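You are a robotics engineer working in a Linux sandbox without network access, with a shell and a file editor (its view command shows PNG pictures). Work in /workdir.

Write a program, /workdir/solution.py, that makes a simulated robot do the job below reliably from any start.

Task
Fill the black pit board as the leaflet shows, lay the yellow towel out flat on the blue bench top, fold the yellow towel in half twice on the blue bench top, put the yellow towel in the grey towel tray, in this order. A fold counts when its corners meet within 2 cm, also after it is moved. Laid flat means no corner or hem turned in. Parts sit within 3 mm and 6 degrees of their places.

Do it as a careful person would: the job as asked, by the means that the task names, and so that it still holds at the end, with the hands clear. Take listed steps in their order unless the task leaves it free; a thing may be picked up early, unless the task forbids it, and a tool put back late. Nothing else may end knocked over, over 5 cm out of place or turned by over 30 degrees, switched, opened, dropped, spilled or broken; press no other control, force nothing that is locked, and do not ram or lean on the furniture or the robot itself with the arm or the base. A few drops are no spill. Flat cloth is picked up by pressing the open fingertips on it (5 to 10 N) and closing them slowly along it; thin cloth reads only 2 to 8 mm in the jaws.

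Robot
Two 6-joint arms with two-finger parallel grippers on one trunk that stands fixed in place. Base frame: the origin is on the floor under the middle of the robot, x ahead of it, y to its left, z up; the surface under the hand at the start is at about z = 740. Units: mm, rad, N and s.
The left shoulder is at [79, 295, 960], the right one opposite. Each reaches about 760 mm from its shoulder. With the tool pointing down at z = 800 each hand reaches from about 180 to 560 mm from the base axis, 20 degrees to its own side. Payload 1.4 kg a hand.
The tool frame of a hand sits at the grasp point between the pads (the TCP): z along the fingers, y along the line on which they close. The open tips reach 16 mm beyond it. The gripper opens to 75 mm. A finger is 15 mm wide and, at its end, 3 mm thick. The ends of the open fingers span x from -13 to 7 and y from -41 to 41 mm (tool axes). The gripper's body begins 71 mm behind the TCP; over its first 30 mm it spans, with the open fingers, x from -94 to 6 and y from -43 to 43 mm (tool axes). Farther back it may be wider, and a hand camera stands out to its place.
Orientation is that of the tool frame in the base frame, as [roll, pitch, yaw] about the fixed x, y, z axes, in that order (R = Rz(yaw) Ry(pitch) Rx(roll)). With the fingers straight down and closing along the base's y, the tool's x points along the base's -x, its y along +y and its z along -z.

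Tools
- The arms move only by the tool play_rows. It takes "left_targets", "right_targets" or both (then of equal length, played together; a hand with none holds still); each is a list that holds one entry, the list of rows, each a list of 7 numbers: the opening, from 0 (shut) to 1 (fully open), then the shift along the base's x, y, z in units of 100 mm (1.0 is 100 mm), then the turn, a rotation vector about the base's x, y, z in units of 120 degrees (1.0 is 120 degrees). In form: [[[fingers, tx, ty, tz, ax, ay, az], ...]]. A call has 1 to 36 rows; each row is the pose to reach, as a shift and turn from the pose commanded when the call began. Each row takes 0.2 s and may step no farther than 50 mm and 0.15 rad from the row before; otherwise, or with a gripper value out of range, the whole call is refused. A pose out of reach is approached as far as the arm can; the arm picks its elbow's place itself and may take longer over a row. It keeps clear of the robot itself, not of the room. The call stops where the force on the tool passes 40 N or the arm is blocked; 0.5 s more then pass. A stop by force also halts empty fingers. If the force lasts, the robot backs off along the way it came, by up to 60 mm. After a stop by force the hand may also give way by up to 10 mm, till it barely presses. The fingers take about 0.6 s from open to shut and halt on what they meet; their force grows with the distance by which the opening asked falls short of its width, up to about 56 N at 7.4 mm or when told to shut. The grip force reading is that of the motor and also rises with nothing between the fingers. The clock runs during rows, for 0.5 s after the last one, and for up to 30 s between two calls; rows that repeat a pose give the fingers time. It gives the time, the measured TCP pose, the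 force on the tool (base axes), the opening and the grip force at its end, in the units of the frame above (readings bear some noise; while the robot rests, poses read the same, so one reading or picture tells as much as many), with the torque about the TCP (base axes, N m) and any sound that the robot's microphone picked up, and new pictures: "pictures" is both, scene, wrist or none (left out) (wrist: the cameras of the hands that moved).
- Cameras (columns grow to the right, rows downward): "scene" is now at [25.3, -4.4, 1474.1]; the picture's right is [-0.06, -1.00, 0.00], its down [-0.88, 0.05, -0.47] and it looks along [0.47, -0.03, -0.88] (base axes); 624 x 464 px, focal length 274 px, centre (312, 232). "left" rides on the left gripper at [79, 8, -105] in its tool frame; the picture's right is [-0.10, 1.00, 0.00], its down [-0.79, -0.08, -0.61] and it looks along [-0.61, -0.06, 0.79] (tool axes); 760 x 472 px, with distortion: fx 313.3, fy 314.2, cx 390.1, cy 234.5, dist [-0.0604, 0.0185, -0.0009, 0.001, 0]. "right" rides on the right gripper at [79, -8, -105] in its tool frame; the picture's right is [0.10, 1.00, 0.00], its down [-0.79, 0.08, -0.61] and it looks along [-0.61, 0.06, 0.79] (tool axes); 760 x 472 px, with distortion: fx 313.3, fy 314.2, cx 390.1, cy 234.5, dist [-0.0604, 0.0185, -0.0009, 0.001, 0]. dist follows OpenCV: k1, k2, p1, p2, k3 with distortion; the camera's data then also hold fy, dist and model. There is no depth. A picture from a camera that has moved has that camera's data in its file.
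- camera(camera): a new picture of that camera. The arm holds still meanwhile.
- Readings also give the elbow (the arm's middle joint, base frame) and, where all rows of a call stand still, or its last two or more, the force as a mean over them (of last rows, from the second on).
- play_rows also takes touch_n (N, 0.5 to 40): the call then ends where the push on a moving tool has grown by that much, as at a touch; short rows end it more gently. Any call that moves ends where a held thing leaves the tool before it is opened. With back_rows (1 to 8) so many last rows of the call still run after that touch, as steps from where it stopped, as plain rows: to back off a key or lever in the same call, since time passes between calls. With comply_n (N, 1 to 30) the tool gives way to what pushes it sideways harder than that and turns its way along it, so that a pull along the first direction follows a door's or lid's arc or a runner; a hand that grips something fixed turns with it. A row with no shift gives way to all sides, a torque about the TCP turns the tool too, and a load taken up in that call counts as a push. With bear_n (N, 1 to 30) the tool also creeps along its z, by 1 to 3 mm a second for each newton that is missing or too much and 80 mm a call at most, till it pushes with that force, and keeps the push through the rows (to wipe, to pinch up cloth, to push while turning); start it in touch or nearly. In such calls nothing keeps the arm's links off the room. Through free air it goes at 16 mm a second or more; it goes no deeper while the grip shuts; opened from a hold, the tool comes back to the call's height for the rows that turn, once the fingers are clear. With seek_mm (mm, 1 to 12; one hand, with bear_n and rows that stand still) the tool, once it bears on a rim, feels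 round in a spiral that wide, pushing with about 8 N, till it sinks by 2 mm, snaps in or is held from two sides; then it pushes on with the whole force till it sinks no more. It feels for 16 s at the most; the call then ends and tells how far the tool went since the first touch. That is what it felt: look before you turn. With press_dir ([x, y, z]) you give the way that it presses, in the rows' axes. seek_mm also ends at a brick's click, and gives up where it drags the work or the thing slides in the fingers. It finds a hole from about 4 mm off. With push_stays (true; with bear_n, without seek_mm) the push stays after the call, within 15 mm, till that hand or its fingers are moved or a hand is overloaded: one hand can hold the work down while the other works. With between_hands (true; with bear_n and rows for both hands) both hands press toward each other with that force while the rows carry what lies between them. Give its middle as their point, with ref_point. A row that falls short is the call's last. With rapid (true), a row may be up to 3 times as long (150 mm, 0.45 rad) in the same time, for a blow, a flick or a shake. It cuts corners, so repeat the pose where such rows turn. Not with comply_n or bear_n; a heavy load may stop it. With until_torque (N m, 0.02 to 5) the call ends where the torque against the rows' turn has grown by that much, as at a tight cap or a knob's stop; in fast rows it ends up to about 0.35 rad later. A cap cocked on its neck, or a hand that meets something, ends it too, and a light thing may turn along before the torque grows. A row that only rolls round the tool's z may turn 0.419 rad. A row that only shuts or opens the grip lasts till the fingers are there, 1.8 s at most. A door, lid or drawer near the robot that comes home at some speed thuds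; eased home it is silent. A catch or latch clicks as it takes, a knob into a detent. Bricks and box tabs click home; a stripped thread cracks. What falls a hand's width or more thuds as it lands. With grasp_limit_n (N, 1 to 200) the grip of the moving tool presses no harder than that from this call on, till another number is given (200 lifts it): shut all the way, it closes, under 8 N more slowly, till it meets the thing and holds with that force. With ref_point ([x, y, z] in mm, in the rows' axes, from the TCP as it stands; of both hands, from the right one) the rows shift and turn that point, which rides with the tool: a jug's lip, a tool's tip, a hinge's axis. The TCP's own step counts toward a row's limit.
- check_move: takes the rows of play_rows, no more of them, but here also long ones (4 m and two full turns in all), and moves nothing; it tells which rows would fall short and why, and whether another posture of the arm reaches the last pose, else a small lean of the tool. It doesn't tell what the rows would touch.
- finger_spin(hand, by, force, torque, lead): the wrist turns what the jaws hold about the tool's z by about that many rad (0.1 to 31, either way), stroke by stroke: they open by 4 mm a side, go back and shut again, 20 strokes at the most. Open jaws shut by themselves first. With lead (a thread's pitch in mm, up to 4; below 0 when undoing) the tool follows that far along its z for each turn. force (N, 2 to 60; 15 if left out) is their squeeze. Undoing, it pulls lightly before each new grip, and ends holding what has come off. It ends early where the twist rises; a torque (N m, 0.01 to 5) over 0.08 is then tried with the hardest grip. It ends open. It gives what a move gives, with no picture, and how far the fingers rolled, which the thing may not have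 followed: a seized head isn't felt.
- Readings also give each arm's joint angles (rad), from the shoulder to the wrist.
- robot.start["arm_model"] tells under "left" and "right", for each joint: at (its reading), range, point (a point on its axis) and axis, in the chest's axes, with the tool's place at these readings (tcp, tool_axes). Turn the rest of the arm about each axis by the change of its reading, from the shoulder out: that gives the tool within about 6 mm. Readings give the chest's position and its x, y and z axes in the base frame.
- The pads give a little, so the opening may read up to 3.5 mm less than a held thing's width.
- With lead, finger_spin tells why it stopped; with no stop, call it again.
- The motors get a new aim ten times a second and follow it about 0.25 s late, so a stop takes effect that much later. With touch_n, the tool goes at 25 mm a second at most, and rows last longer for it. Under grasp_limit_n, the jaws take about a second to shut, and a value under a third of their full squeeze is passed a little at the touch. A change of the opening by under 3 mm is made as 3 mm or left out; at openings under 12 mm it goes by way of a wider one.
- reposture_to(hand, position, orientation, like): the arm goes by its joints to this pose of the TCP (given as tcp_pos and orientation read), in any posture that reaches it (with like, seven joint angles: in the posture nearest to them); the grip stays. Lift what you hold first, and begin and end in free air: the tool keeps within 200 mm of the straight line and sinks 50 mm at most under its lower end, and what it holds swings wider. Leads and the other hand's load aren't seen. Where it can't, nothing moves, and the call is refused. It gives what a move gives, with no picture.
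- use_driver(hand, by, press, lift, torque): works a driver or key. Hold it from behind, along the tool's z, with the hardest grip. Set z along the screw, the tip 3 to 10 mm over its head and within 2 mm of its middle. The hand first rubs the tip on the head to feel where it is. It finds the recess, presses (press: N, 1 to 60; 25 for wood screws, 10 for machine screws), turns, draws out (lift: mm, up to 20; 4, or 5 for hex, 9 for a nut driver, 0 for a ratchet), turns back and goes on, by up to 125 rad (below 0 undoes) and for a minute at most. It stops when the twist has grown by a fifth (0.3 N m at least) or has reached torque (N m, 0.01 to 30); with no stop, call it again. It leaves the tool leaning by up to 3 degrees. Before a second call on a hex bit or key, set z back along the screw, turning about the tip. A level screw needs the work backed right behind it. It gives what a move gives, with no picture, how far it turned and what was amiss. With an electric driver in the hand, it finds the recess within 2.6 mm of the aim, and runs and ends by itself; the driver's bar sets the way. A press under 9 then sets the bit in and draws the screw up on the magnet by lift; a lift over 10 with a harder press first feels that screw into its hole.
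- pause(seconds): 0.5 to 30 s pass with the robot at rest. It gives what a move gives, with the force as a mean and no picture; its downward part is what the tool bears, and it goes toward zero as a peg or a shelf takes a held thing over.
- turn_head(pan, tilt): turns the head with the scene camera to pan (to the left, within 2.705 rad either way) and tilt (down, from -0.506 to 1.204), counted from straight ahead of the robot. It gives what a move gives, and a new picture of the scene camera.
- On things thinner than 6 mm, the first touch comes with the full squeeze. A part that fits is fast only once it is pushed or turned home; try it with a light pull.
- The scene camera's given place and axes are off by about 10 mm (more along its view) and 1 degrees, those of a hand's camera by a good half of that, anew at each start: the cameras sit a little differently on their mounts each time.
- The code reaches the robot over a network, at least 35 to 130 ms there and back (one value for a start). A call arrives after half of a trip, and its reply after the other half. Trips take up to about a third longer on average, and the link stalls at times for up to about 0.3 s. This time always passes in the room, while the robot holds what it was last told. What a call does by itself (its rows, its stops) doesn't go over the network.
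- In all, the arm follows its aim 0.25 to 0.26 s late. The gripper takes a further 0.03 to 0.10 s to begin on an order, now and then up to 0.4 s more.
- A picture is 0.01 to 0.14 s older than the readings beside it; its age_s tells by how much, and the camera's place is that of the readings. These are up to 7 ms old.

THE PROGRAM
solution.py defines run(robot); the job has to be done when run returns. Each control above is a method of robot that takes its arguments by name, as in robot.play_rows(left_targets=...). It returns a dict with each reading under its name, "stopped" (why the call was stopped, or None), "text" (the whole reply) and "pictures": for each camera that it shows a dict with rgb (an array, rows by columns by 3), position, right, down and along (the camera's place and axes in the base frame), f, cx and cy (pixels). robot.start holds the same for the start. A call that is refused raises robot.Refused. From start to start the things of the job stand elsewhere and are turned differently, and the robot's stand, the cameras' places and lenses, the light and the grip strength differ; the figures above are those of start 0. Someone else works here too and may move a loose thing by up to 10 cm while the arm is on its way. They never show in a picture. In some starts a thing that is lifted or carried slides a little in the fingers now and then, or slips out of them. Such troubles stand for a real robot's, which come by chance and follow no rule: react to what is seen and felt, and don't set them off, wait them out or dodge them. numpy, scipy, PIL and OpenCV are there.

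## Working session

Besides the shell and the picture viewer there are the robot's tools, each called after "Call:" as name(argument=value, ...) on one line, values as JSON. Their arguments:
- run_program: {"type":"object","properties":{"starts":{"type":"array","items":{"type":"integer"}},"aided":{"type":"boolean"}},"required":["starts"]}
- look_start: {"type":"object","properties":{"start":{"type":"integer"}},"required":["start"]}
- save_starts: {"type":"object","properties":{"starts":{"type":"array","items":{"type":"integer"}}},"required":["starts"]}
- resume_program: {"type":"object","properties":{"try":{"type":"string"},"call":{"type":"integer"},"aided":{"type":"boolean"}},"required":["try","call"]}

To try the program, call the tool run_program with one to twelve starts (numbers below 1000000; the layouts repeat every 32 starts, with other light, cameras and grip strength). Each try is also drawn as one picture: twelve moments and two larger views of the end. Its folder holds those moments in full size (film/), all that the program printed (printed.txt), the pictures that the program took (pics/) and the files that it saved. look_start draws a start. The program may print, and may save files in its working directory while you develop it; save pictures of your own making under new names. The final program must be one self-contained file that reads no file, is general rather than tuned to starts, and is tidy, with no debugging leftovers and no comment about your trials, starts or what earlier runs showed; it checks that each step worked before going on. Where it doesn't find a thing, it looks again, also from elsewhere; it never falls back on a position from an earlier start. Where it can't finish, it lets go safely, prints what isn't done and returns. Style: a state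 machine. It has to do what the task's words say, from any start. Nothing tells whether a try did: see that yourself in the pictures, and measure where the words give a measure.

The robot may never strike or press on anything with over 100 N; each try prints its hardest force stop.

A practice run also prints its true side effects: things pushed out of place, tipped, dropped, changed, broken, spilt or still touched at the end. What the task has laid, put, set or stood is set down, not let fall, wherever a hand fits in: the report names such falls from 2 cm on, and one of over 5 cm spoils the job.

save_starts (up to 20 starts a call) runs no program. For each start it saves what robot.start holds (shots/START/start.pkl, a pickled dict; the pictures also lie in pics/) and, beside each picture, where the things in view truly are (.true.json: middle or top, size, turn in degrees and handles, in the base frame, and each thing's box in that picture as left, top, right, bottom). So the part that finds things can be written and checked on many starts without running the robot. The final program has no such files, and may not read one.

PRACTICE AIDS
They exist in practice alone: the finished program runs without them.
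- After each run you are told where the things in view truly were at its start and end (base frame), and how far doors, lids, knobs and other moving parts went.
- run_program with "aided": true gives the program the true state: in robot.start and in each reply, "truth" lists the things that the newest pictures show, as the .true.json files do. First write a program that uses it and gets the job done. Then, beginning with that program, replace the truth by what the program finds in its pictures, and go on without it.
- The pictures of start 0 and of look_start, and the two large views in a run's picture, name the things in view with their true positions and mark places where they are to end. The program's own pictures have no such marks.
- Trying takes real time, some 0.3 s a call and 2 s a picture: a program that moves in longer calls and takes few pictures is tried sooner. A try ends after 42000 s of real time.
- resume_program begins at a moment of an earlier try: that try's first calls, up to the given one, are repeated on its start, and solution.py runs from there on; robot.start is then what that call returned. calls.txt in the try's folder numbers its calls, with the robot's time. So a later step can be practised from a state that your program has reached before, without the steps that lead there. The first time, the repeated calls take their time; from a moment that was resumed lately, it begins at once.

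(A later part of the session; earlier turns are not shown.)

```bash
cd /workdir; cat src/75_strokes.py
```

```text
# ---------------------------------------------------------------- strokes: pinching the cloth and carrying it

PINCH_LEANS = {-30: 0, -15: 0, 0: 0, 15: 0, 25: 0, 35: 0.2, 42: 1.2}  # the wrist yields when it presses aslant
CARRY_STYLES = np.array(list(itertools.product(range(-60, 61, 12), (*PINCH_LEANS, 52, 65), range(-45, 46, 15))))
WITHDRAWAL = pose([0, 0, -45])
EMPTY = 1.0  # jaws that read less than this hold nothing

Stop = collections.namedtuple("Stop", "point heading roll", defaults=(0.0,))
Route = collections.namedtuple("Route", "cost paths")


class Manner(typing.NamedTuple):
    """How to make a stroke. Between its first two stops the jaws close on the bench. Angles are in degrees."""

    openings: tuple  # at these two stops
    rolls: tuple  # likewise
    lean: float
    bite: tuple  # the least and the most that the jaws may read with the right layers between them
    release: float  # the opening for letting go
    free: bool = False  # whether the hand may turn and tilt as suits the arm, once it holds


def tips_at(point, heading, lean, roll=0.0):
    """The tool pose that has the foremost edge of the fingertips at a point."""
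    turn = rz(heading) @ rx(roll) @ ry(math.pi - lean)
    return pose(point, turn) @ pose([-6.5 * np.clip(lean / rad(15), -0.85, 1), 0, -16.2])


def tips_of(arm):
    return apply(arm.T, [0, 0, 16.2])


def scoop(edge, outward, manner):
    """The first two stops for taking an edge: one finger pins the cloth, the other sweeps it up from outside."""

    def half_span(opening, roll):
        return opening / 2 * (UP * math.sin(roll) - outward * math.cos(roll))

    jaws = list(zip(manner.openings, np.radians(manner.rolls)))
    pin = edge + 8 * outward + UP + 2 * half_span(*jaws[0])
    return [Stop(pin - half_span(opening, roll), bearing(outward) - math.pi / 2, -roll) for opening, roll in jaws]


def cheapest(routes):
    return min(filter(None, routes), key=lambda route: route[0], default=None)


def part_of(paths, first, last=None):
    return {arm: path[first:last] for arm, path in paths.items()}


class Ground:
    """A map of how far each spot of the bench top lies from things, from the edges and from the head's blind zone."""

    CELL, LOW = 3.0, np.array([100.0, -900.0])

    def __init__(self, scene, things):
        x, y = np.mgrid[0:300, 0:600] * self.CELL + self.LOW[:, None, None]
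        low, high = scene.bounds()
        free = ((x > max(low[0] - 6, 180)) & (x < high[0]) & (y > low[1]) & (y < high[1])).astype(np.uint8)
        for solids, T in things:
            cells = self.cells(apply(T, np.vstack([solid.points for solid in solids])))
            cv2.fillConvexPoly(free, cv2.convexHull(cells[:, ::-1].astype(np.int32)), 0)
        self.map = self.CELL * (cv2.distanceTransform(free, cv2.DIST_L2, 5) - cv2.distanceTransform(1 - free, cv2.DIST_L2, 5))

    def cells(self, points):
        return np.clip(((points[..., :2] - self.LOW) / self.CELL).round().astype(int), 0, [299, 599])

    def room(self, middles, turn, length, width):
        """The least clearance round rectangles whose length lies along a direction."""
        share = np.linspace(-0.5, 0.5, 16)
        rim = np.array([(s * length, e * width, 0) for a in share for b in (-0.5, 0.5) for s, e in ((a, b), (b, a))])
        cells = self.cells(np.asarray(middles)[..., None, :] + rim @ rz(turn).T)
        return self.map[cells[..., 0], cells[..., 1]].min(-1)


class Stroker:
    """Finds hand poses for the stops of a stroke, and makes the stroke."""

    def __init__(self, mover):
        self.mover, self.rig, self.scene, self.arms = mover, mover.rig, mover.scene, mover.arms
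        self.pinching = {}

    def route(self, arm, stops, manner, mate=None, but=()):
        """The cheapest Route of an arm through some stops, clear of the other arm's balls at each; or None."""
        clearance = self.mover.room(arm, self.scene.heap, *but, other=False)

        def pose_at(k, style):
            point, heading, roll = stops[k]
            roll = roll * math.copysign(1, 90 - style[0]) + rad(style[2])
            return tips_at(point, heading + rad(style[0]), rad(style[1]), roll)

        def awkwardness(style, first, last):
            cost = 0.0
            if any(strain(arm, pose_at(k, style)) == math.inf for k in range(first, last + 1)):
                return math.inf
            for k in range(first, last + 1):
                T, width = pose_at(k, style), manner.release if k else manner.openings[0]
                poses = [T] + [shifted(T, UP * 45)] * (k == 0) + [T @ WITHDRAWAL] * (k == len(stops) - 1)
                apart = gap_between(arm.balls(T, width), mate[k]) - ARMS_APART if mate else math.inf
                room = min(apart, *(clearance(P, width, True) for P in poses))
                cost += (max(strain(arm, P) for P in poses) + crowding(room - 5)) / (3 if k else 1)
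            return cost

        def styles_for(side):
            fixed = 2 if manner.free else len(stops)
            leans = [(c + 0.03 * abs(lean - manner.lean), np.array([side, lean, 0])) for lean, c in PINCH_LEANS.items()]
            leans = [(c + self.mover.whim(pose_at(0, style)), style) for c, style in leans]
            best = least_costly(leans, lambda choice: awkwardness(choice[1], 0, fixed - 1))
            if not best:
                return None
            cost, styles = best[0], [best[1]] * fixed
            options = CARRY_STYLES + [side, 0, 0]
            for k in range(fixed, len(stops)):
                changes = (norm(options - styles[-1], axis=1) / 70) ** 2
                twists = (norm(options - styles[0], axis=1) / 55) ** 2 * (k / len(stops)) ** 4
                best = least_costly(zip(changes + twists, options), lambda choice: awkwardness(choice[1], k, k))
                if not best:
                    return None
                cost, styles = cost + best[0], styles + [best[1]]
            return cost, styles

        best = cheapest(map(styles_for, (0, 180)))
        return best and Route(best[0], {arm: [pose_at(k, style) for k, style in enumerate(best[1])]})

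    def plan(self, strokes, manner, but=()):
        """The cheapest Route for one or two arms, each with some (cost, stops) to choose from; or None."""
        whole, mate = Route(0.0, {}), None
        for arm, choices in strokes.items():
            best = None
            for cost, stops in sorted(choices, key=lambda choice: choice[0]):
                route = (not best or cost < best.cost) and self.route(arm, stops, manner, mate, but)
                best = cheapest([best, route and Route(cost + route.cost, route.paths)])
            if not best:
                return None
            whole = Route(whole.cost + best.cost, whole.paths | best.paths)
            mate = [arm.balls(T, manner.openings[0]) for T in best.paths[arm]]
        return whole

    def solo(self, choices, manner, but=()):
        """The cheapest Route for either arm alone, or None."""
        return cheapest(self.plan({arm: choices}, manner, but) for arm in self.arms.values())

    def displacement(self, arm, point, reach=60):
        """How far the towel's rim round a point lies from where the head saw it, by the hand's picture; or None."""
        view, slack, cell = self.rig.hand_view(arm), 10, 2.5
        plan = Plan(view, point - reach, point + reach, BENCH + 4, cell)
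        free = unhidden(view, view.things + gripper(self.mover.other(arm).T, self.mover.other(arm).width))
        valid = ((plan.of(free) > 0.5) & plan.seen).astype(np.float32)
        seen = plan.of(yellow(view).astype(np.float32)) > 0.5
        expected = np.zeros(np.array(valid.shape) + 2 * slack, np.float32)
        cells = (self.scene.towel.rim[:, :2] - plan.low) / cell + slack
        cv2.fillPoly(expected, [(cells[:, ::-1] * 16).round().astype(np.int32)], 1, shift=4)
        wrong = cv2.matchTemplate(expected, valid * (1 - 2 * seen).astype(np.float32), cv2.TM_CCORR) + (valid * seen).sum()
        shifts = -cell * (np.moveaxis(np.indices(wrong.shape), 0, 2) - slack)
        k = np.unravel_index((wrong + 0.1 * (shifts**2).sum(2)).argmin(), wrong.shape)
        return np.r_[shifts[k], 0], wrong[k] / (valid.sum() + 100)

    def approach(self, goals, manner):
        """Bring the open fingertips to just over their places, and see that the towel still lies there."""
        for k, (arm, T) in enumerate(goals.items()):
            arm.opening = manner.openings[0]
            self.mover.travel(arm, shifted(T, UP * 45), margin=18, but=(self.scene.heap,), alone=k == 0)
        for arm, T in goals.items():
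            shift, mismatch = self.displacement(arm, T[:3, 3])
            if norm(shift) > 20 or mismatch > 0.25:
                raise Trouble("the towel is not where it was seen")
        for height in (20, 11):
            self.rig.settle({arm: shifted(T, UP * height) for arm, T in goals.items()}, tries=1)

    def sweep_shut(self, paths, manner):
        """Close the jaws on the bench from the first pose of each path to the second, and then shut them."""
        rows = {}
        for arm, (start, end, *_) in paths.items():
            lag = arm.true(arm.aim)[:3, 3] - start[:3, 3]
            rows[arm] = [arm.reading_at(shifted(T, lag)) for T in line(start, end, 7)]
            arm.opening = manner.openings[1]
        widths = np.linspace(*manner.openings, 8)[1:]
        self.rig.send(rows, {arm: widths for arm in paths}, bear_n=5, press_dir=[0, 0, -1])
        self.rig.grip({arm: 0 for arm in paths}, bear_n=5, press_dir=[0, 0, -1])

    def pinch(self, route, manner):
        """Take the towel at the start of a Route and raise it a little; gives the rest of its paths."""
        if not route:
            raise Trouble("the towel is out of reach")
        paths = route.paths
        self.approach({arm: path[0] for arm, path in paths.items()}, manner)
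        self.pinching = paths
        self.rig.press(paths, 5, 5)
        self.sweep_shut(paths, manner)
        bitten = all(manner.bite[0] < arm.width < manner.bite[1] for arm in paths)
        self.rig.lift(paths, 35)
        if not bitten or any(arm.width < EMPTY for arm in paths):
            self.release(manner.openings[0])
            raise Trouble("a pinch has not taken the layers it should")
        return part_of(paths, 2)

    def carry(self, paths, speed=0.4, rest=0):
        """Follow paths in step, by straight lines."""
        lines = {arm: [T for A, B in zip([arm.T] + path, path) for T in line(A, B, 4)] for arm, path in paths.items()}
        if self.rig.play(lines, speed, rest, trust=0.7) or any(arm.width < EMPTY for arm in paths):
            raise Trouble("the towel has slipped or caught on something")

    def lay(self, paths, manner):
        """Carry the cloth to just the place where the paths end, and let it go."""
        self.carry(paths)
        self.rig.settle({arm: path[-1] for arm, path in paths.items()}, tries=1, speed=0.3)
        self.release(manner.release)

    def stroke(self, route, manner):
        self.lay(self.pinch(route, manner), manner)

    def set_down(self):
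        """End a stroke that went wrong: at its end if the cloth has slipped, else back where it began."""
        if self.pinching:
            passed = max(np.argmin([strides(arm.T, T) for T in path]) for arm, path in self.pinching.items())
            way = 1 if any(arm.width < EMPTY for arm in self.pinching) else -1
            paths = {arm: [shifted(T, UP * 10) for T in path[passed::way]] for arm, path in self.pinching.items()}
            try:
                self.rig.play(paths, 0.4, trust=1.0)
            finally:
                self.release(40)

    def release(self, opening):
        """Open the jaws and draw the fingers out of the cloth."""
        arms, self.pinching = self.pinching, {}
        self.rig.grip({arm: opening for arm in arms}, 2)
        paths = {}
        for arm in arms:
            free = within_reach(arm, arm.T, shifted(arm.T @ WITHDRAWAL, UP * 5))
            paths[arm] = line(arm.T, free, 4) + line(free, within_reach(arm, free, shifted(free, UP * 40)), 4)
        self.rig.play(paths, 0.3, trust=1.0)
```

```bash
cd /workdir; cat src/80_towel.py
```

```text
# ---------------------------------------------------------------- handling the towel

CORNER = Manner(openings=(44, 8), rolls=(9, 9), lean=22, bite=(EMPTY, 11), release=30, free=True)
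HEM = Manner(openings=(44, 8), rolls=(9, 9), lean=12, bite=(EMPTY, 6.8), release=26)
END = Manner(openings=(44, 8), rolls=(9, 9), lean=25, bite=(5.2, 12), release=26)
STACK = Manner(openings=(56, 16), rolls=(15, 32), lean=15, bite=(6.5, 20), release=34)
WALL = Manner(openings=(36, 36), rolls=(0, 0), lean=10, bite=(0.8, 8), release=24)

# Paths of the fingertips on which hanging cloth is laid without tucking under, as (distance, height): the distance
# counts from where the held hem is to lie, towards the rest of the cloth.
SHEET_LAYING = ((365, 298), (312, 272), (222, 200), (112, 95), (50, 32), (28, 14))
FOLD_LAYING = ((-45, 298), (-5, 268), (75, 195), (125, 138), (100, 100), (56, 62), (35, 26), (33, 16))
FOLD_ROLL = -27
USUAL_FACING = rad(-150)
INSET = 15

# Where the upper corners go in the first fold, from the lower ones (ahead, left). They are set aside because they
# become the inner layer, which has the shorter way round the second fold.
CORNER_OFFSETS = np.array([[-0.5, 8.5, 0], [-9.5, 8.5, 0]])
DRAWING_HEIGHT = 52

Place = collections.namedtuple("Place", "cost middle turn")


def square(middle, turn, side=SHEET):
    """A square's corners, anticlockwise from the near left one."""
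    return middle + side / 2 * np.array([[-1, 1, 0], [-1, -1, 0], [1, -1, 0], [1, 1, 0]]) @ rz(turn).T


def strip_of(sheet, setback):
    """The corners of the strip that a sheet gives, when its hems come to lie so far behind the near one."""
    left = unit(sheet[0] - sheet[1])
    ahead = np.cross(left, UP)
    hems = (sheet[0] + sheet[1]) / 2 + setback * ahead
    return hems + SHEET / 2 * np.array([left, -left, ahead - left, ahead + left])


def curve(*controls):
    """Points along a cubic Bezier curve, and its bearing at each."""
    t = np.array([0, 0.1, 0.25, 0.4, 0.55, 0.7, 0.82, 0.92, 1])[:, None]
    a, b, c, d = controls
    first, second = ((1 - t) ** 2 * p + 2 * t * (1 - t) * q + t**2 * r for p, q, r in ((a, b, c), (b, c, d)))
    return first + t * (second - first), np.array([bearing(way) for way in second - first])


def is_flat(towel):
    sides = norm(sides_of(towel.quad()), axis=1)
    return towel.area > 0.955 * SHEET**2 and towel.flaw() < 12 and abs(sides - SHEET).max() < 18


def is_strip(towel):
    sides = norm(sides_of(towel.quad()), axis=1) - np.array([1, 0.5, 1, 0.5]) * SHEET
    return 0.48 < towel.area / SHEET**2 < 0.535 and towel.flaw() < 13 and abs(sides).max() < 16


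def is_stack(towel, slack=0):
    sides = norm(sides_of(towel.quad()), axis=1)
    fills = 0.23 < towel.area / SHEET**2 < 0.31 + slack / 500
    return fills and towel.flaw() < 16 + slack and abs(sides - 154).max() < 19 + slack


def lies_in(tray, towel):
    return (abs(apply(inv(tray.T), towel.rim)[:, :2]) < [122, 117]).all()


class Folder:
    """Plans the two folds and the way into the tray.

    The first fold leaves a strip with its open side towards the robot. The second carries the strip's right end over
    to the left one, so that the stack's closed nose faces the tray.
    """

    def __init__(self, stroker):
        self.stroker, self.scene, self.arms = stroker, stroker.scene, stroker.arms

    def first_fold(self, hem, goal):
        """The Route for letting the sheet hang by the ends of its near hem, and laying it down double up to a goal."""
        left = unit(hem[0] - hem[1])
        ahead, strokes = np.cross(left, UP), {}
        for hand, corner, end in zip(("left", "right"), hem, goal):
            inset = -INSET * SIDE[hand] * left
            stops = scoop(corner + inset, -ahead, HEM)
            points = [stops[1].point + s * ahead + UP * z for s, z in ((30, 110), (40, 220))]
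            points += [end + inset + s * ahead + UP * z for s, z in FOLD_LAYING]
            strokes[self.arms[hand]] = [(0, stops + [Stop(point, stops[0].heading, rad(FOLD_ROLL)) for point in points])]
        return self.stroker.plan(strokes, HEM)

    def see_corners(self, towel, guesses):
        """The ends of the towel's near hem, if they lie square and a hem's length apart; else None."""
        ends = [towel and towel.corner(guess, bearing(guesses[0] - guesses[1])) for guess in guesses]
        found = all(end is not None for end in ends) and -20 < norm(ends[0] - ends[1]) - SHEET < 10
        return np.array(ends) if found else None

    def fold(self, setback):
        """Make the first fold. Once its lower half lies, the head sees where the held corners have to go."""
        stroker, sheet = self.stroker, self.scene.towel.quad()
        hem, goal = self.see_corners(self.scene.towel, sheet[:2]), strip_of(sheet, setback)[:2]
        paths = stroker.pinch(self.first_fold(sheet[:2] if hem is None else hem, goal), HEM)
        for attempt in range(3):
            stroker.carry(part_of(paths, 2 if attempt else 0, 3), 0.6, rest=2)
            stroker.carry(part_of(paths, 3, 6), 0.5)
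            lower = self.see_corners(Patch.seen(stroker.rig.head_view(), *self.scene.bounds()), goal)
            if lower is not None:
                shifts = lower - goal + CORNER_OFFSETS @ rz(bearing(lower[0] - lower[1]) - math.pi / 2).T
                closing = {arm: [shifted(T, d) for T in paths[arm][6:]] for arm, d in zip(paths, shifts)}
                return stroker.lay(closing, HEM)
        raise Trouble("the towel's lower half does not lie straight")

    def second_fold(self, strip):
        """The Route for carrying the strip's right end over onto the left one."""
        lead, other = (strip[1] + strip[2]) / 2, (strip[0] + strip[3]) / 2
        along = unit(other - lead)
        stops = scoop(lead, -along, END)
        start, goal = at_height(stops[1].point, BENCH), other - 43 * along + 4 * unit(strip[0] - strip[3])
        for angle in np.radians([35, 70, 110, 145, 180]):
            point = start + (goal - start) * (1 - math.cos(angle)) / 2 + UP * (7 + 100 * math.sin(angle) + 4.5 * angle)
            stops.append(Stop(point, stops[0].heading, min(rad(55), 0.4 * angle)))
        return self.stroker.solo([(0, stops)], END)

    def stowing(self, stack):
        """The Route for taking the stack by its nose and drawing it over the rim into the tray.

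        The stack trails behind a hand that keeps its tilt, and never hangs: that keeps its layers from shifting.
        """
        outward, start = unit(np.cross(sides_of(stack)[1], UP)), stack.mean(0)
        taking = scoop((stack[1] + stack[2]) / 2, outward, STACK)
        (tips, heading, roll), (middle, turn), choices = taking[1], self.scene.tray.spot(), []
        lead, direct = (tips - start) @ outward, bearing(middle - start)
        for quarter, askew, steering in itertools.product((-1, 0, 1), (0, -10, 10, -20, 20), (1, 0.6, 0.2)):
            swing = wrap(turn - direct, math.pi / 2) + quarter * math.pi / 2 + rad(askew)
            final, ease = level(direct + swing), norm(middle - start) / 3
            track, bearings = curve(start, start + ease * outward, middle - ease * final, middle + 5 * final)
            turns = wrap(bearings - bearing(outward))
            turns += (1 - steering) * (np.linspace(0, turns[-1], len(turns)) - turns)
            heights = np.r_[0, np.full(len(turns) - 3, DRAWING_HEIGHT), 40, 20]
            points = track + lead * np.array([level(way) for way in bearings]) + np.outer(heights, UP)
            stops = taking + [Stop(point, heading + turn, roll) for point, turn in zip(points[1:], turns[1:])]
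            if abs(swing) < rad(70):
                choices.append((abs(swing) * 1.5 + abs(askew) / 15 + 1.5 * (1 - steering), stops))
        return self.stroker.solo(choices, STACK)

    def finishing(self, strip):
        """What the second fold and the way into the tray cost together."""
        fold, middles = self.second_fold(strip), (strip + strip[[1, 0, 3, 2]]) / 2
        stack = np.array([strip[0], middles[1], middles[2], strip[3]])
        with self.scene.tray.supposed(shifted(self.scene.tray.T, self.scene.way_home())):
            stow = fold and self.stowing(stack)
        return fold.cost + stow.cost if stow else math.inf

    def scheme(self, sheet):
        """The best (cost, setback) for folding a sheet that lies flat, or None."""
        setbacks = [(abs(strip_of(sheet, s)[:2, 0].mean() - 335) / 80, s) for s in (0, 37, 74, 111, 148)]

        def effort(choice):
            strip = strip_of(sheet, choice[1])
            later = self.finishing(strip)
            first = later < math.inf and self.first_fold(sheet[:2], strip[:2])
            return (first.cost + later) / 3 if first else math.inf

        return least_costly(setbacks, effort)


class Spreader:
    """Makes room for the towel and lays it out flat."""

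    def __init__(self, folder):
        self.folder, self.stroker, self.scene, self.arms = folder, folder.stroker, folder.scene, folder.arms
        self.mover, self.rig = self.stroker.mover, self.stroker.rig

    def places(self):
        """Places with room for the spread towel, the best first."""
        ground, found, distinct = Ground(self.scene, self.scene.things(self.scene.heap)), [], []
        middles = np.array([[x, y, BENCH] for x in range(375, 520, 10) for y in range(-300, 301, 10)], float)
        for turn in np.radians(range(-30, 31, 10)):
            room = ground.room(middles, turn, SHEET, SHEET)
            runway = ground.room(middles + 50 * level(turn), turn, SHEET, SHEET)
            costs = abs(middles - [435, 0, BENCH]) @ [0.01, 0.006, 0] + abs(turn) * 2
            costs += np.maximum(0, 35 - room) / 10 + np.maximum(0, 10 - runway) / 40
            found += [Place(cost, middle, turn) for cost, middle in zip(costs[room > 14], middles[room > 14])]
        for place in sorted(found, key=lambda place: place.cost):
            unlike = (norm(place.middle - other.middle) + 100 * abs(place.turn - other.turn) for other in distinct)
            if len(distinct) < 6 and all(difference > 35 for difference in unlike):
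                distinct.append(place)
        return distinct

    def choose_place(self):
        """The best place from which the arms can also fold the towel and put it away, or None."""
        best = least_costly(self.places(), lambda place: (self.folder.scheme(square(*place[1:])) or [math.inf])[0] / 2)
        return best and Place(*best)

    def make_room(self):
        """The best place for the spread towel, and the shift by which the tray has to make way for that."""
        tray, choices = self.scene.tray, []
        others = Ground(self.scene, self.scene.things(tray))
        for shift in [np.array([x, y, 0.0]) for x in (0, 30, 60, -60, -120) for y in range(0, -151, -30)]:
            with tray.supposed(shifted(tray.T, shift)):
                if not shift.any() or others.room(*tray.spot(), 226, 216) > 0:
                    effort = 2.5 * shift.any() + abs(shift) @ [0.02, 0.008, 0]
                    choices += [(place.cost + effort, shift) for place in self.places()[:1]]
        for _, shift in sorted(choices, key=lambda choice: choice[0]):
            if not shift.any() or self.tray_slide(shift):
                with tray.supposed(shifted(tray.T, shift)):
                    place = self.choose_place()
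                if place:
                    return place, shift
        raise Trouble("there is no room to spread the towel")

    def make_way(self, stack):
        """The shift of the tray after which the stack can be drawn in, if possible its way home; or None."""
        tray, home = self.scene.tray, self.scene.way_home()
        others = Ground(self.scene, self.scene.things(tray))
        nearer = [np.array([x, y, 0.0]) for x in (0, -40, -80, -120) for y in (0, 40, -40, 80)]
        for shift in [home] * int(norm(home) > 20) + sorted(nearer, key=norm):
            with tray.supposed(shifted(tray.T, shift)):
                suits = (not shift.any() or others.room(*tray.spot(), 226, 216) > 0) and self.folder.stowing(stack)
            if suits and (not shift.any() or self.tray_slide(shift)):
                return shift
        return None

    def tray_slide(self, shift):
        """The Route for sliding the tray by one of its walls, or None."""
        (middle, turn), choices = self.scene.tray.spot(), []
        for k, half in enumerate((111.5, 106.5, 111.5, 106.5)):
            outward = turn + k * math.pi / 2
            point = middle + half * level(outward) + UP * 9
            choices.append((0, [Stop(point + share * shift, outward + math.pi / 2) for share in (0, 0, 0.5, 1)]))
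        return self.stroker.solo(choices, WALL, (self.scene.tray,))

    def slide_tray(self, shift):
        """Take the tray by a wall and slide it over the bench."""
        route = self.tray_slide(shift)
        if not route:
            raise Trouble("the tray is out of reach")
        ((arm, path),) = route.paths.items()
        arm.opening = WALL.openings[0]
        self.mover.travel(arm, shifted(path[0], UP * 45), margin=20)
        for height in (22, 6, 0):
            self.rig.settle({arm: shifted(path[0], UP * height)}, tries=1, speed=0.3)
        self.stroker.pinching = route.paths
        self.rig.grip({arm: 0})
        if arm.width > WALL.bite[0]:
            self.scene.tray_touched = True
            self.rig.straight({arm: shifted(arm.true(arm.aim), shift)}, 0.25, rest=1)
        self.stroker.release(WALL.release)

    def holds(self, k, natural=0):
        """Ways of scooping up a tip of the rim, as (cost, two stops); the natural one is square to a hem."""
        tip, inward, holds = self.scene.towel.rim[k], self.scene.towel.inward(k), []
        for angle in (-45, -22, 0, 22, 45):
            outward = rz(rad(angle)) @ -inward
            stops = scoop(tip + 19 * inward + 14 / math.cos(rad(45 - abs(angle))) * outward, outward, CORNER)
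            if self.scene.towel.depth(stops[1].point) > 4:
                holds.append((abs(angle - natural) / 45, stops))
        return holds

    def spreading(self, first, last, hands, place):
        """The Route for taking the ends of a hem with these hands, letting the towel hang and drawing it out."""
        towel, ahead, strokes = self.scene.towel, level(place.turn), {}
        laying = [place.middle + (s - SHEET / 2) * ahead + UP * z for s, z in SHEET_LAYING]
        halfway = at_height((towel.rim[first] + towel.rim[last] + 2 * laying[0]) / 4, BENCH + 230)
        for hand, k, other, sense in zip(hands, (first, last), (last, first), (1, -1)):
            chord, hem = towel.rim[other] - towel.rim[k], bearing(towel.inward(k)) - sense * math.pi / 4
            across = level(place.turn - SIDE[hand] * math.pi / 2)
            swing = wrap(bearing(across) - bearing(chord))
            if abs(swing) > rad(125):
                return None
            spin, strokes[self.arms[hand]] = swing + wrap(bearing(chord) - hem), []
            for cost, stops in self.holds(k, 45 * sense):
                (point, heading, _), final = stops[1], stops[1].heading + spin
                half, roll = SHEET / 2 - 2 - (point - towel.rim[k]) @ level(hem), level(final + math.pi / 2) @ ahead / 3
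                slack = (SHEET - norm(chord)) / 4 + 8
                stops += [Stop(point + UP * 110, heading)]
                stops += [Stop(halfway - (half - slack) * rz(-swing / 2) @ across, final - spin / 2, roll / 2)]
                stops += [Stop(middle - half * across, final, roll) for middle in laying]
                strokes[self.arms[hand]].append((cost + abs(swing) / 2, stops))
        return self.stroker.plan(strokes, CORNER)

    def spread(self, place, facing):
        """Lay the towel out by two corners of a hem; tells whether any were within reach."""
        hems = self.scene.towel.hems(facing)
        for _, a, b in [hem for hem in hems[:4] if hem[0] < hems[0][0] + 1.5]:
            route = cheapest(self.spreading(a, b, hands, place) for hands in itertools.permutations(SIDE))
            if route:
                paths = self.stroker.pinch(route, CORNER)
                self.stroker.carry(part_of(paths, 0, 3), 0.6, rest=2)
                self.stroker.carry(part_of(paths, 3), 0.5)
                self.stroker.release(CORNER.release)
                return True
        return False

    def drag(self, pulls):
        """Pull the towel in the best of some ways, each given as (cost, index on the rim, point to pull it to)."""
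        towel, choices = self.scene.towel, []
        for cost, k, goal in pulls:
            pull = unit(goal - towel.rim[k])
            spin = np.clip(wrap(bearing(-pull) - bearing(towel.inward(k))), -1, 1) * (towel.depth(goal) < 0)
            for extra, stops in self.holds(k):
                start, heading, _ = stops[1]
                points = [start + UP * 45, (start + goal) / 2 + UP * 55, goal - 35 * pull + UP * 22, goal + UP * 14]
                stops += [Stop(point, heading + share * spin) for point, share in zip(points, (0, 0.6, 1, 1))]
                choices.append((cost + extra, stops))
        self.stroker.carry(self.stroker.pinch(self.stroker.solo(choices, CORNER), CORNER), 0.5)
        self.stroker.release(CORNER.release)

    def uncover(self, part, attempt):
        """Turn the towel's rim back from a part; if the part has not been seen, from each side in turn."""
        towel = self.scene.towel
        if not towel:
            raise Trouble(f"the {part.name} is nowhere to be seen")
        spot = towel.middle + 150 * level(attempt * rad(170)) if part.T is None else part.spot()[0]
        aside = 70 * unit(towel.middle - spot) + UP * 22
        distances = norm(towel.rim - spot, axis=1)
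        self.drag([(distances[k] / 12, k, towel.rim[k] + aside) for k in np.argsort(distances)[:80:4]])

    def draw_near(self, place):
        """Pull the towel by a hem's nearer end to the near side of its place."""
        towel = self.scene.towel
        ends = [min(hem[1:], key=lambda k: towel.rim[k, 0]) for hem in towel.hems(USUAL_FACING)[:1]]
        tips = [(norm(towel.rim[k] - place.middle + [150, 0, 0]) / 50 + 8 * (k not in ends), k) for k in towel.tips()]
        goals = [((70 - y) / 80, place.middle + rz(place.turn) @ [-115, y, 0]) for y in (70, 30, -10)]
        self.drag([(cost + surcharge, k, goal) for (cost, k), (surcharge, goal) in itertools.product(tips, goals)])
```

```bash
cd /workdir; cat src/90_job.py; cat src/47_towel_sight.py
```

```text
# ---------------------------------------------------------------- the job as a state machine

SETBACKS_ALLOWED = 16
STROKES_ALLOWED = 30
UNCOVERINGS_ALLOWED = 5
MISHAPS = (Trouble, ArithmeticError, LookupError, ValueError, cv2.error)


class Job:
    """Each state does one step and gives the state that follows; the next one begins by checking that step."""

    def __init__(self, robot):
        self.rig, self.scene = Rig(robot), Scene()
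        self.mover = Mover(self.rig, self.scene)
        self.handler, self.stroker = Handler(self.mover), Stroker(self.mover)
        self.folder = Folder(self.stroker)
        self.spreader = Spreader(self.folder)
        self.arms = self.rig.arms
        self.stage = self.get_ready
        self.setbacks = self.uncoverings = self.strokes = self.folds = 0
        self.part = None
        self.stowed = False

    def run(self):
        state = self.stage
        while state:
            try:
                state = state()
            except MISHAPS as mishap:
                print(f"Setback: {mishap}.")
                self.setbacks += 1
                self.mover.misses += 1
                state = self.recover if self.setbacks <= SETBACKS_ALLOWED else self.give_up

    def must_find(self, view, thing):
        fit = self.scene.find(view, thing, least=0.5)
        if not fit:
            raise Trouble(f"the {thing.name} is not to be seen")
        return fit.T

    def survey(self):
        """Look at all things from the head."""
        self.mover.park()
        scene, view = self.scene, self.rig.head_view()
        if scene.board.T is None:
            scene.board.T = self.must_find(view, scene.board)
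        else:
            seen = scene.find(view, scene.board, scene.board.spot()[0], least=0.5)
            if seen and norm(seen.T[:2, 3] - scene.board.T[:2, 3]) > 10:
                scene.board.T = seen.T
        scene.find_leaflet(view)
        scene.find_towel(view)
        scene.note_tray(self.must_find(view, scene.tray))
        scene.glimpse(view, [part for part in scene.parts if part.seat is None])

    def align_head(self):
        """Correct the head camera's pose by the bench top and the robot's deck."""
        self.rig.head_error = np.eye(4)
        view = self.rig.head_view()
        self.rig.head_error = inv(view.T) @ self.scene.find_bench(view)

    def get_ready(self):
        self.mover.park()
        self.rig.call("turn_head", pan=0.06 * math.sin(-2 * self.setbacks), tilt=1.05 - 0.02 * (self.setbacks % 3))
        for arm in self.arms.values():
            find_mount(self.rig, arm)
        self.scene.board.T = None
        self.align_head()
        self.survey()
        return self.calibrate_arms

    def calibrate_arms(self):
        board, tray = self.scene.board, self.scene.tray
        for hand, views in (("right", ((tray, 4), (board, 4))), ("left", ((board, 6),))):
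            arm = self.arms[hand]
            calibrate(arm, [seen for thing, count in views for seen in sightings(self.mover, arm, thing, count)])
            self.mover.travel(arm, parked(hand), rest=0)
        self.stage = self.find_part
        return self.stage

    def find_part(self):
        self.part = next((part for part in self.scene.parts if part.seat is None), None)
        if not self.part:
            return self.check_board
        found = self.handler.locate(self.part, self.handler.picker(self.part))
        if (not found or self.handler.is_covered(self.part)) and self.uncoverings < UNCOVERINGS_ALLOWED:
            return self.uncover_part
        if not found:
            return self.give_up
        return self.right_part if self.part.has_fallen() else self.seat_part

    def right_part(self):
        self.handler.set_upright(self.part)
        return self.find_part

    def uncover_part(self):
        self.uncoverings += 1
        self.spreader.uncover(self.part, self.uncoverings)
        self.survey()
        return self.find_part

    def seat_part(self):
        self.handler.seat(self.handler.fetch(self.part))
        self.mover.misses = 0
        return self.find_part

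    def check_board(self):
        for part in self.handler.astray(self.scene.seated()):
            part.seat = part.T = None
        if len(self.scene.seated()) < len(self.scene.parts):
            self.stage = self.find_part
            raise Trouble("a part is not in its place")
        self.stage = self.finish if self.stowed else self.see_towel
        return self.stage

    def see_towel(self):
        """Check the last step by the towel's shape, and choose the next."""
        self.survey()
        towel = self.scene.towel
        if not towel:
            raise Trouble("the towel is not to be seen")
        self.strokes += 1
        if self.strokes > STROKES_ALLOWED:
            return self.give_up
        if self.folds == 2 and lies_in(self.scene.tray, towel) and is_stack(towel, slack=12):
            return self.put_tray_back
        if self.folds == 2 and is_stack(towel):
            return self.stow
        if self.folds == 1 and is_strip(towel):
            return self.fold_again
        self.folds = 0
        return self.fold if is_flat(towel) and self.folder.scheme(towel.quad()) else self.lay_out

    def lay_out(self):
        place, shift = self.spreader.make_room()
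        if shift.any():
            self.spreader.slide_tray(shift)
        elif not self.spreader.spread(place, USUAL_FACING):
            self.spreader.draw_near(place)
        return self.see_towel

    def fold(self):
        self.folder.fold(self.folder.scheme(self.scene.towel.quad())[1])
        self.folds = 1
        return self.see_towel

    def fold_again(self):
        route = self.folder.second_fold(self.scene.towel.quad())
        if not route:
            return self.lay_out
        self.stroker.stroke(route, END)
        self.folds = 2
        return self.see_towel

    def stow(self):
        stack = self.scene.towel.quad()
        shift = self.spreader.make_way(stack)
        if shift is None:
            return self.lay_out
        if shift.any():
            self.spreader.slide_tray(shift)
        else:
            paths = self.stroker.pinch(self.folder.stowing(stack), STACK)
            self.scene.tray_touched = True
            self.stroker.lay(paths, STACK)
        return self.see_towel

    def put_tray_back(self):
        if norm(self.scene.way_home()) > 20:
            self.spreader.slide_tray(self.scene.way_home())
            return self.see_towel
        self.stowed = True
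        return self.check_board

    def finish(self):
        self.mover.park()
        print("The board is filled, and the folded towel lies in the tray.")

    def recover(self):
        """Put down what the hands hold, look at everything anew and take up the stage again."""
        self.free_hands()
        if self.stage not in (self.get_ready, self.see_towel):
            self.survey()
        return self.stage

    def free_hands(self):
        self.stroker.set_down()
        for arm in self.arms.values():
            if arm.held and arm.width < arm.held.width - 5:
                arm.held = None
        holding = [arm for arm in self.arms.values() if arm.held]
        if len(holding) == 2:
            self.rig.grip({holding[0]: holding[0].width + 2 * PLAY}, grasp_limit_n=200)
            holding.pop(0).held = None
        for arm in holding:
            self.handler.put_aside(arm)
        self.rig.grip({arm: 50 for arm in self.arms.values()}, grasp_limit_n=200)

    def give_up(self):
        """Let go safely and tell what is left."""
        for step in (self.free_hands, self.mover.park):
            try:
                step()
            except MISHAPS as mishap:
                print(f"Could not get clear: {mishap}.")
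        undone = [f"the {part.name} is not on the board" for part in self.scene.parts if part.seat is None]
        undone += ["the towel is not folded twice"] * (self.folds < 2)
        undone += ["the towel is not in the tray, or the tray is not back in its place"] * (not self.stowed)
        print(f"Not done: {'; '.join(undone or ['the last check'])}.")


def run(robot):
    Job(robot).run()
# ---------------------------------------------------------------- seeing the towel

SHEET = 296.0
PACE = 2.0


def yellow(view):
    """How much each pixel looks like the towel, from 0 to 1."""
    red, blue = view.tones[..., 1], view.tones[..., 2]
    return np.clip((-blue - 0.15) / 0.5, 0, 1) * (red > -0.15) * (red < 0.2 - 0.3 * blue)


def area(polygon):
    return cv2.contourArea(polygon[:, :2].astype(np.float32))


class Patch:
    """The rim of the towel as a picture shows it: evenly spaced points, with the cloth to their left."""

    def __init__(self, ring):
        ring = ring[:: 1 if cv2.contourArea(ring[:, :2].astype(np.float32), True) > 0 else -1]
        ring = gaussian_filter1d(ring, 1.5, axis=0, mode="wrap")
        run = np.r_[0, np.cumsum(norm(np.roll(ring, -1, 0) - ring, axis=1))]
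        s = np.arange(0, run[-1], PACE)
        self.rim = np.c_[np.interp(s, run[:-1], ring[:, 0]), np.interp(s, run[:-1], ring[:, 1]), np.full(len(s), BENCH)]
        self.area = area(self.rim)
        moments = cv2.moments(self.rim[:, :2].astype(np.float32))
        self.middle = np.array([moments["m10"] / moments["m00"], moments["m01"] / moments["m00"], BENCH])

    @staticmethod
    def seen(view, low, high, z=BENCH + 4, cell=1.5):
        """The largest yellow patch within a rectangle, or None."""
        plan = Plan(view, low, high, z, cell)
        mask = ((plan.of(yellow(view).astype(np.float32)) > 0.5) & plan.seen).astype(np.uint8)
        mask = cv2.morphologyEx(mask, cv2.MORPH_OPEN, np.ones((3, 3)))
        rings = cv2.findContours(mask, cv2.RETR_EXTERNAL, cv2.CHAIN_APPROX_NONE)[0]
        ring = max((plan.points[ring[:, 0, 1], ring[:, 0, 0]] for ring in rings), key=area, default=None)
        return Patch(ring) if ring is not None and area(ring) > 2500 else None

    def depth(self, point):
        """How far a point lies inside the rim."""
        return cv2.pointPolygonTest(self.rim[:, :2].astype(np.float32), (float(point[0]), float(point[1])), True)

    def turns(self, near, far):
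        """How far the rim turns to the left at each point, judged by the stretches from near to far on both sides."""
        near, far = int(near / PACE), int(far / PACE)
        before = np.roll(self.rim, near, 0) - np.roll(self.rim, far, 0)
        after = np.roll(self.rim, -far, 0) - np.roll(self.rim, -near, 0)
        return np.arctan2(np.cross(before, after)[:, 2], (before * after).sum(1))

    def tips(self):
        """The indices of the rim's pointed places."""
        turns = self.turns(0, 16)
        return np.flatnonzero((turns == maximum_filter1d(turns, 15, mode="wrap")) & (turns > rad(40)))

    def inward(self, k):
        """The direction from a point of the rim into the cloth."""
        return unit(np.cross(UP, self.rim[(k + 11) % len(self.rim)] - self.rim[k - 11]))

    def corner(self, guess, turn):
        """The square corner near a guess that has a side along a direction, or None."""
        axes = rz(turn).T[:2]
        runs = abs(unit(np.roll(self.rim, -3, 0) - np.roll(self.rim, 3, 0)) @ axes.T) > 0.85
        for reach in (75, 50):
            near = norm(self.rim - guess, axis=1) < reach
            sides = [(self.rim[near & runs[:, 1 - k]] - guess) @ axes[k] for k in (0, 1)]
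            if min(map(len, sides)) < 8:
                return None
            guess = guess + [np.median(side) for side in sides] @ axes
        return guess if self.depth(guess) > -12 else None

    def hems(self, facing):
        """Stretches of the rim that may be a whole hem, as (doubt, first index, last index), the likeliest first.

        Those whose outer side faces in the given direction are preferred.
        """
        sharp, bends, choices = self.turns(0, 12), self.turns(0, 22), []
        for a, b in itertools.permutations(self.tips(), 2):
            stretch = np.arange(a, a + (b - a) % len(self.rim)) % len(self.rim)
            length, chord = len(stretch) * PACE, self.rim[b] - self.rim[a]
            if 120 < norm(chord) < SHEET + 15 and length < 1.5 * SHEET:
                doubt = abs(length - SHEET + 12) / 30 + (length - norm(chord)) / 60
                doubt += 6 * (bends[stretch[12:-12]] ** 2).mean() + 4 * np.maximum(0, rad(75) - sharp[[a, b]]).sum()
                choices.append((doubt + 1.5 * (1 - unit(chord) @ level(facing + math.pi / 2)), a, b))
        return sorted(choices)

    def quad(self):
        """The corners, anticlockwise from the near left one, at which four straight sides fitted to the rim meet."""
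        box = np.c_[cv2.boxPoints(cv2.minAreaRect(self.rim[:, :2].astype(np.float32))), np.full(4, BENCH)]
        box = np.array(sorted(box, key=lambda corner: bearing(corner - self.middle)))
        along, across = side_offsets(self.rim, box)
        lines = []
        for k in range(4):
            own = (abs(across).argmin(0) == k) & (abs(along[k] - 0.5) < 0.44)
            points = self.rim[own] if own.sum() > 4 else box[[k, (k + 1) % 4]]
            dx, dy, x, y = cv2.fitLine(points[:, :2].astype(np.float32), cv2.DIST_L2, 0, 0.01, 0.01).ravel()
            lines.append(np.cross([x, y, 1], [x + dx, y + dy, 1]))
        meets = np.cross(np.roll(lines, 1, 0), lines)
        corners = np.c_[meets[:, :2] / meets[:, 2:], np.full(4, BENCH)]
        return np.roll(corners, -unit(sides_of(corners))[:, 1].argmin(), 0)

    def flaw(self):
        """How far the rim and its four straight sides lie apart at the most."""
        corners = self.quad()
        return max(abs(side_offsets(self.rim, corners)[1].min(0)).max(), *(-self.depth(c) for c in corners))


def sides_of(corners):
    return np.roll(corners, -1, 0) - corners


def side_offsets(points, corners):
    """For each side of a polygon and each point: its share of the way along that side, and how far it lies inside."""
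    sides, reach = sides_of(corners)[:, None], points - corners[:, None]
    return (reach * sides).sum(2) / (sides**2).sum(2), np.cross(unit(sides), reach)[..., 2]
```

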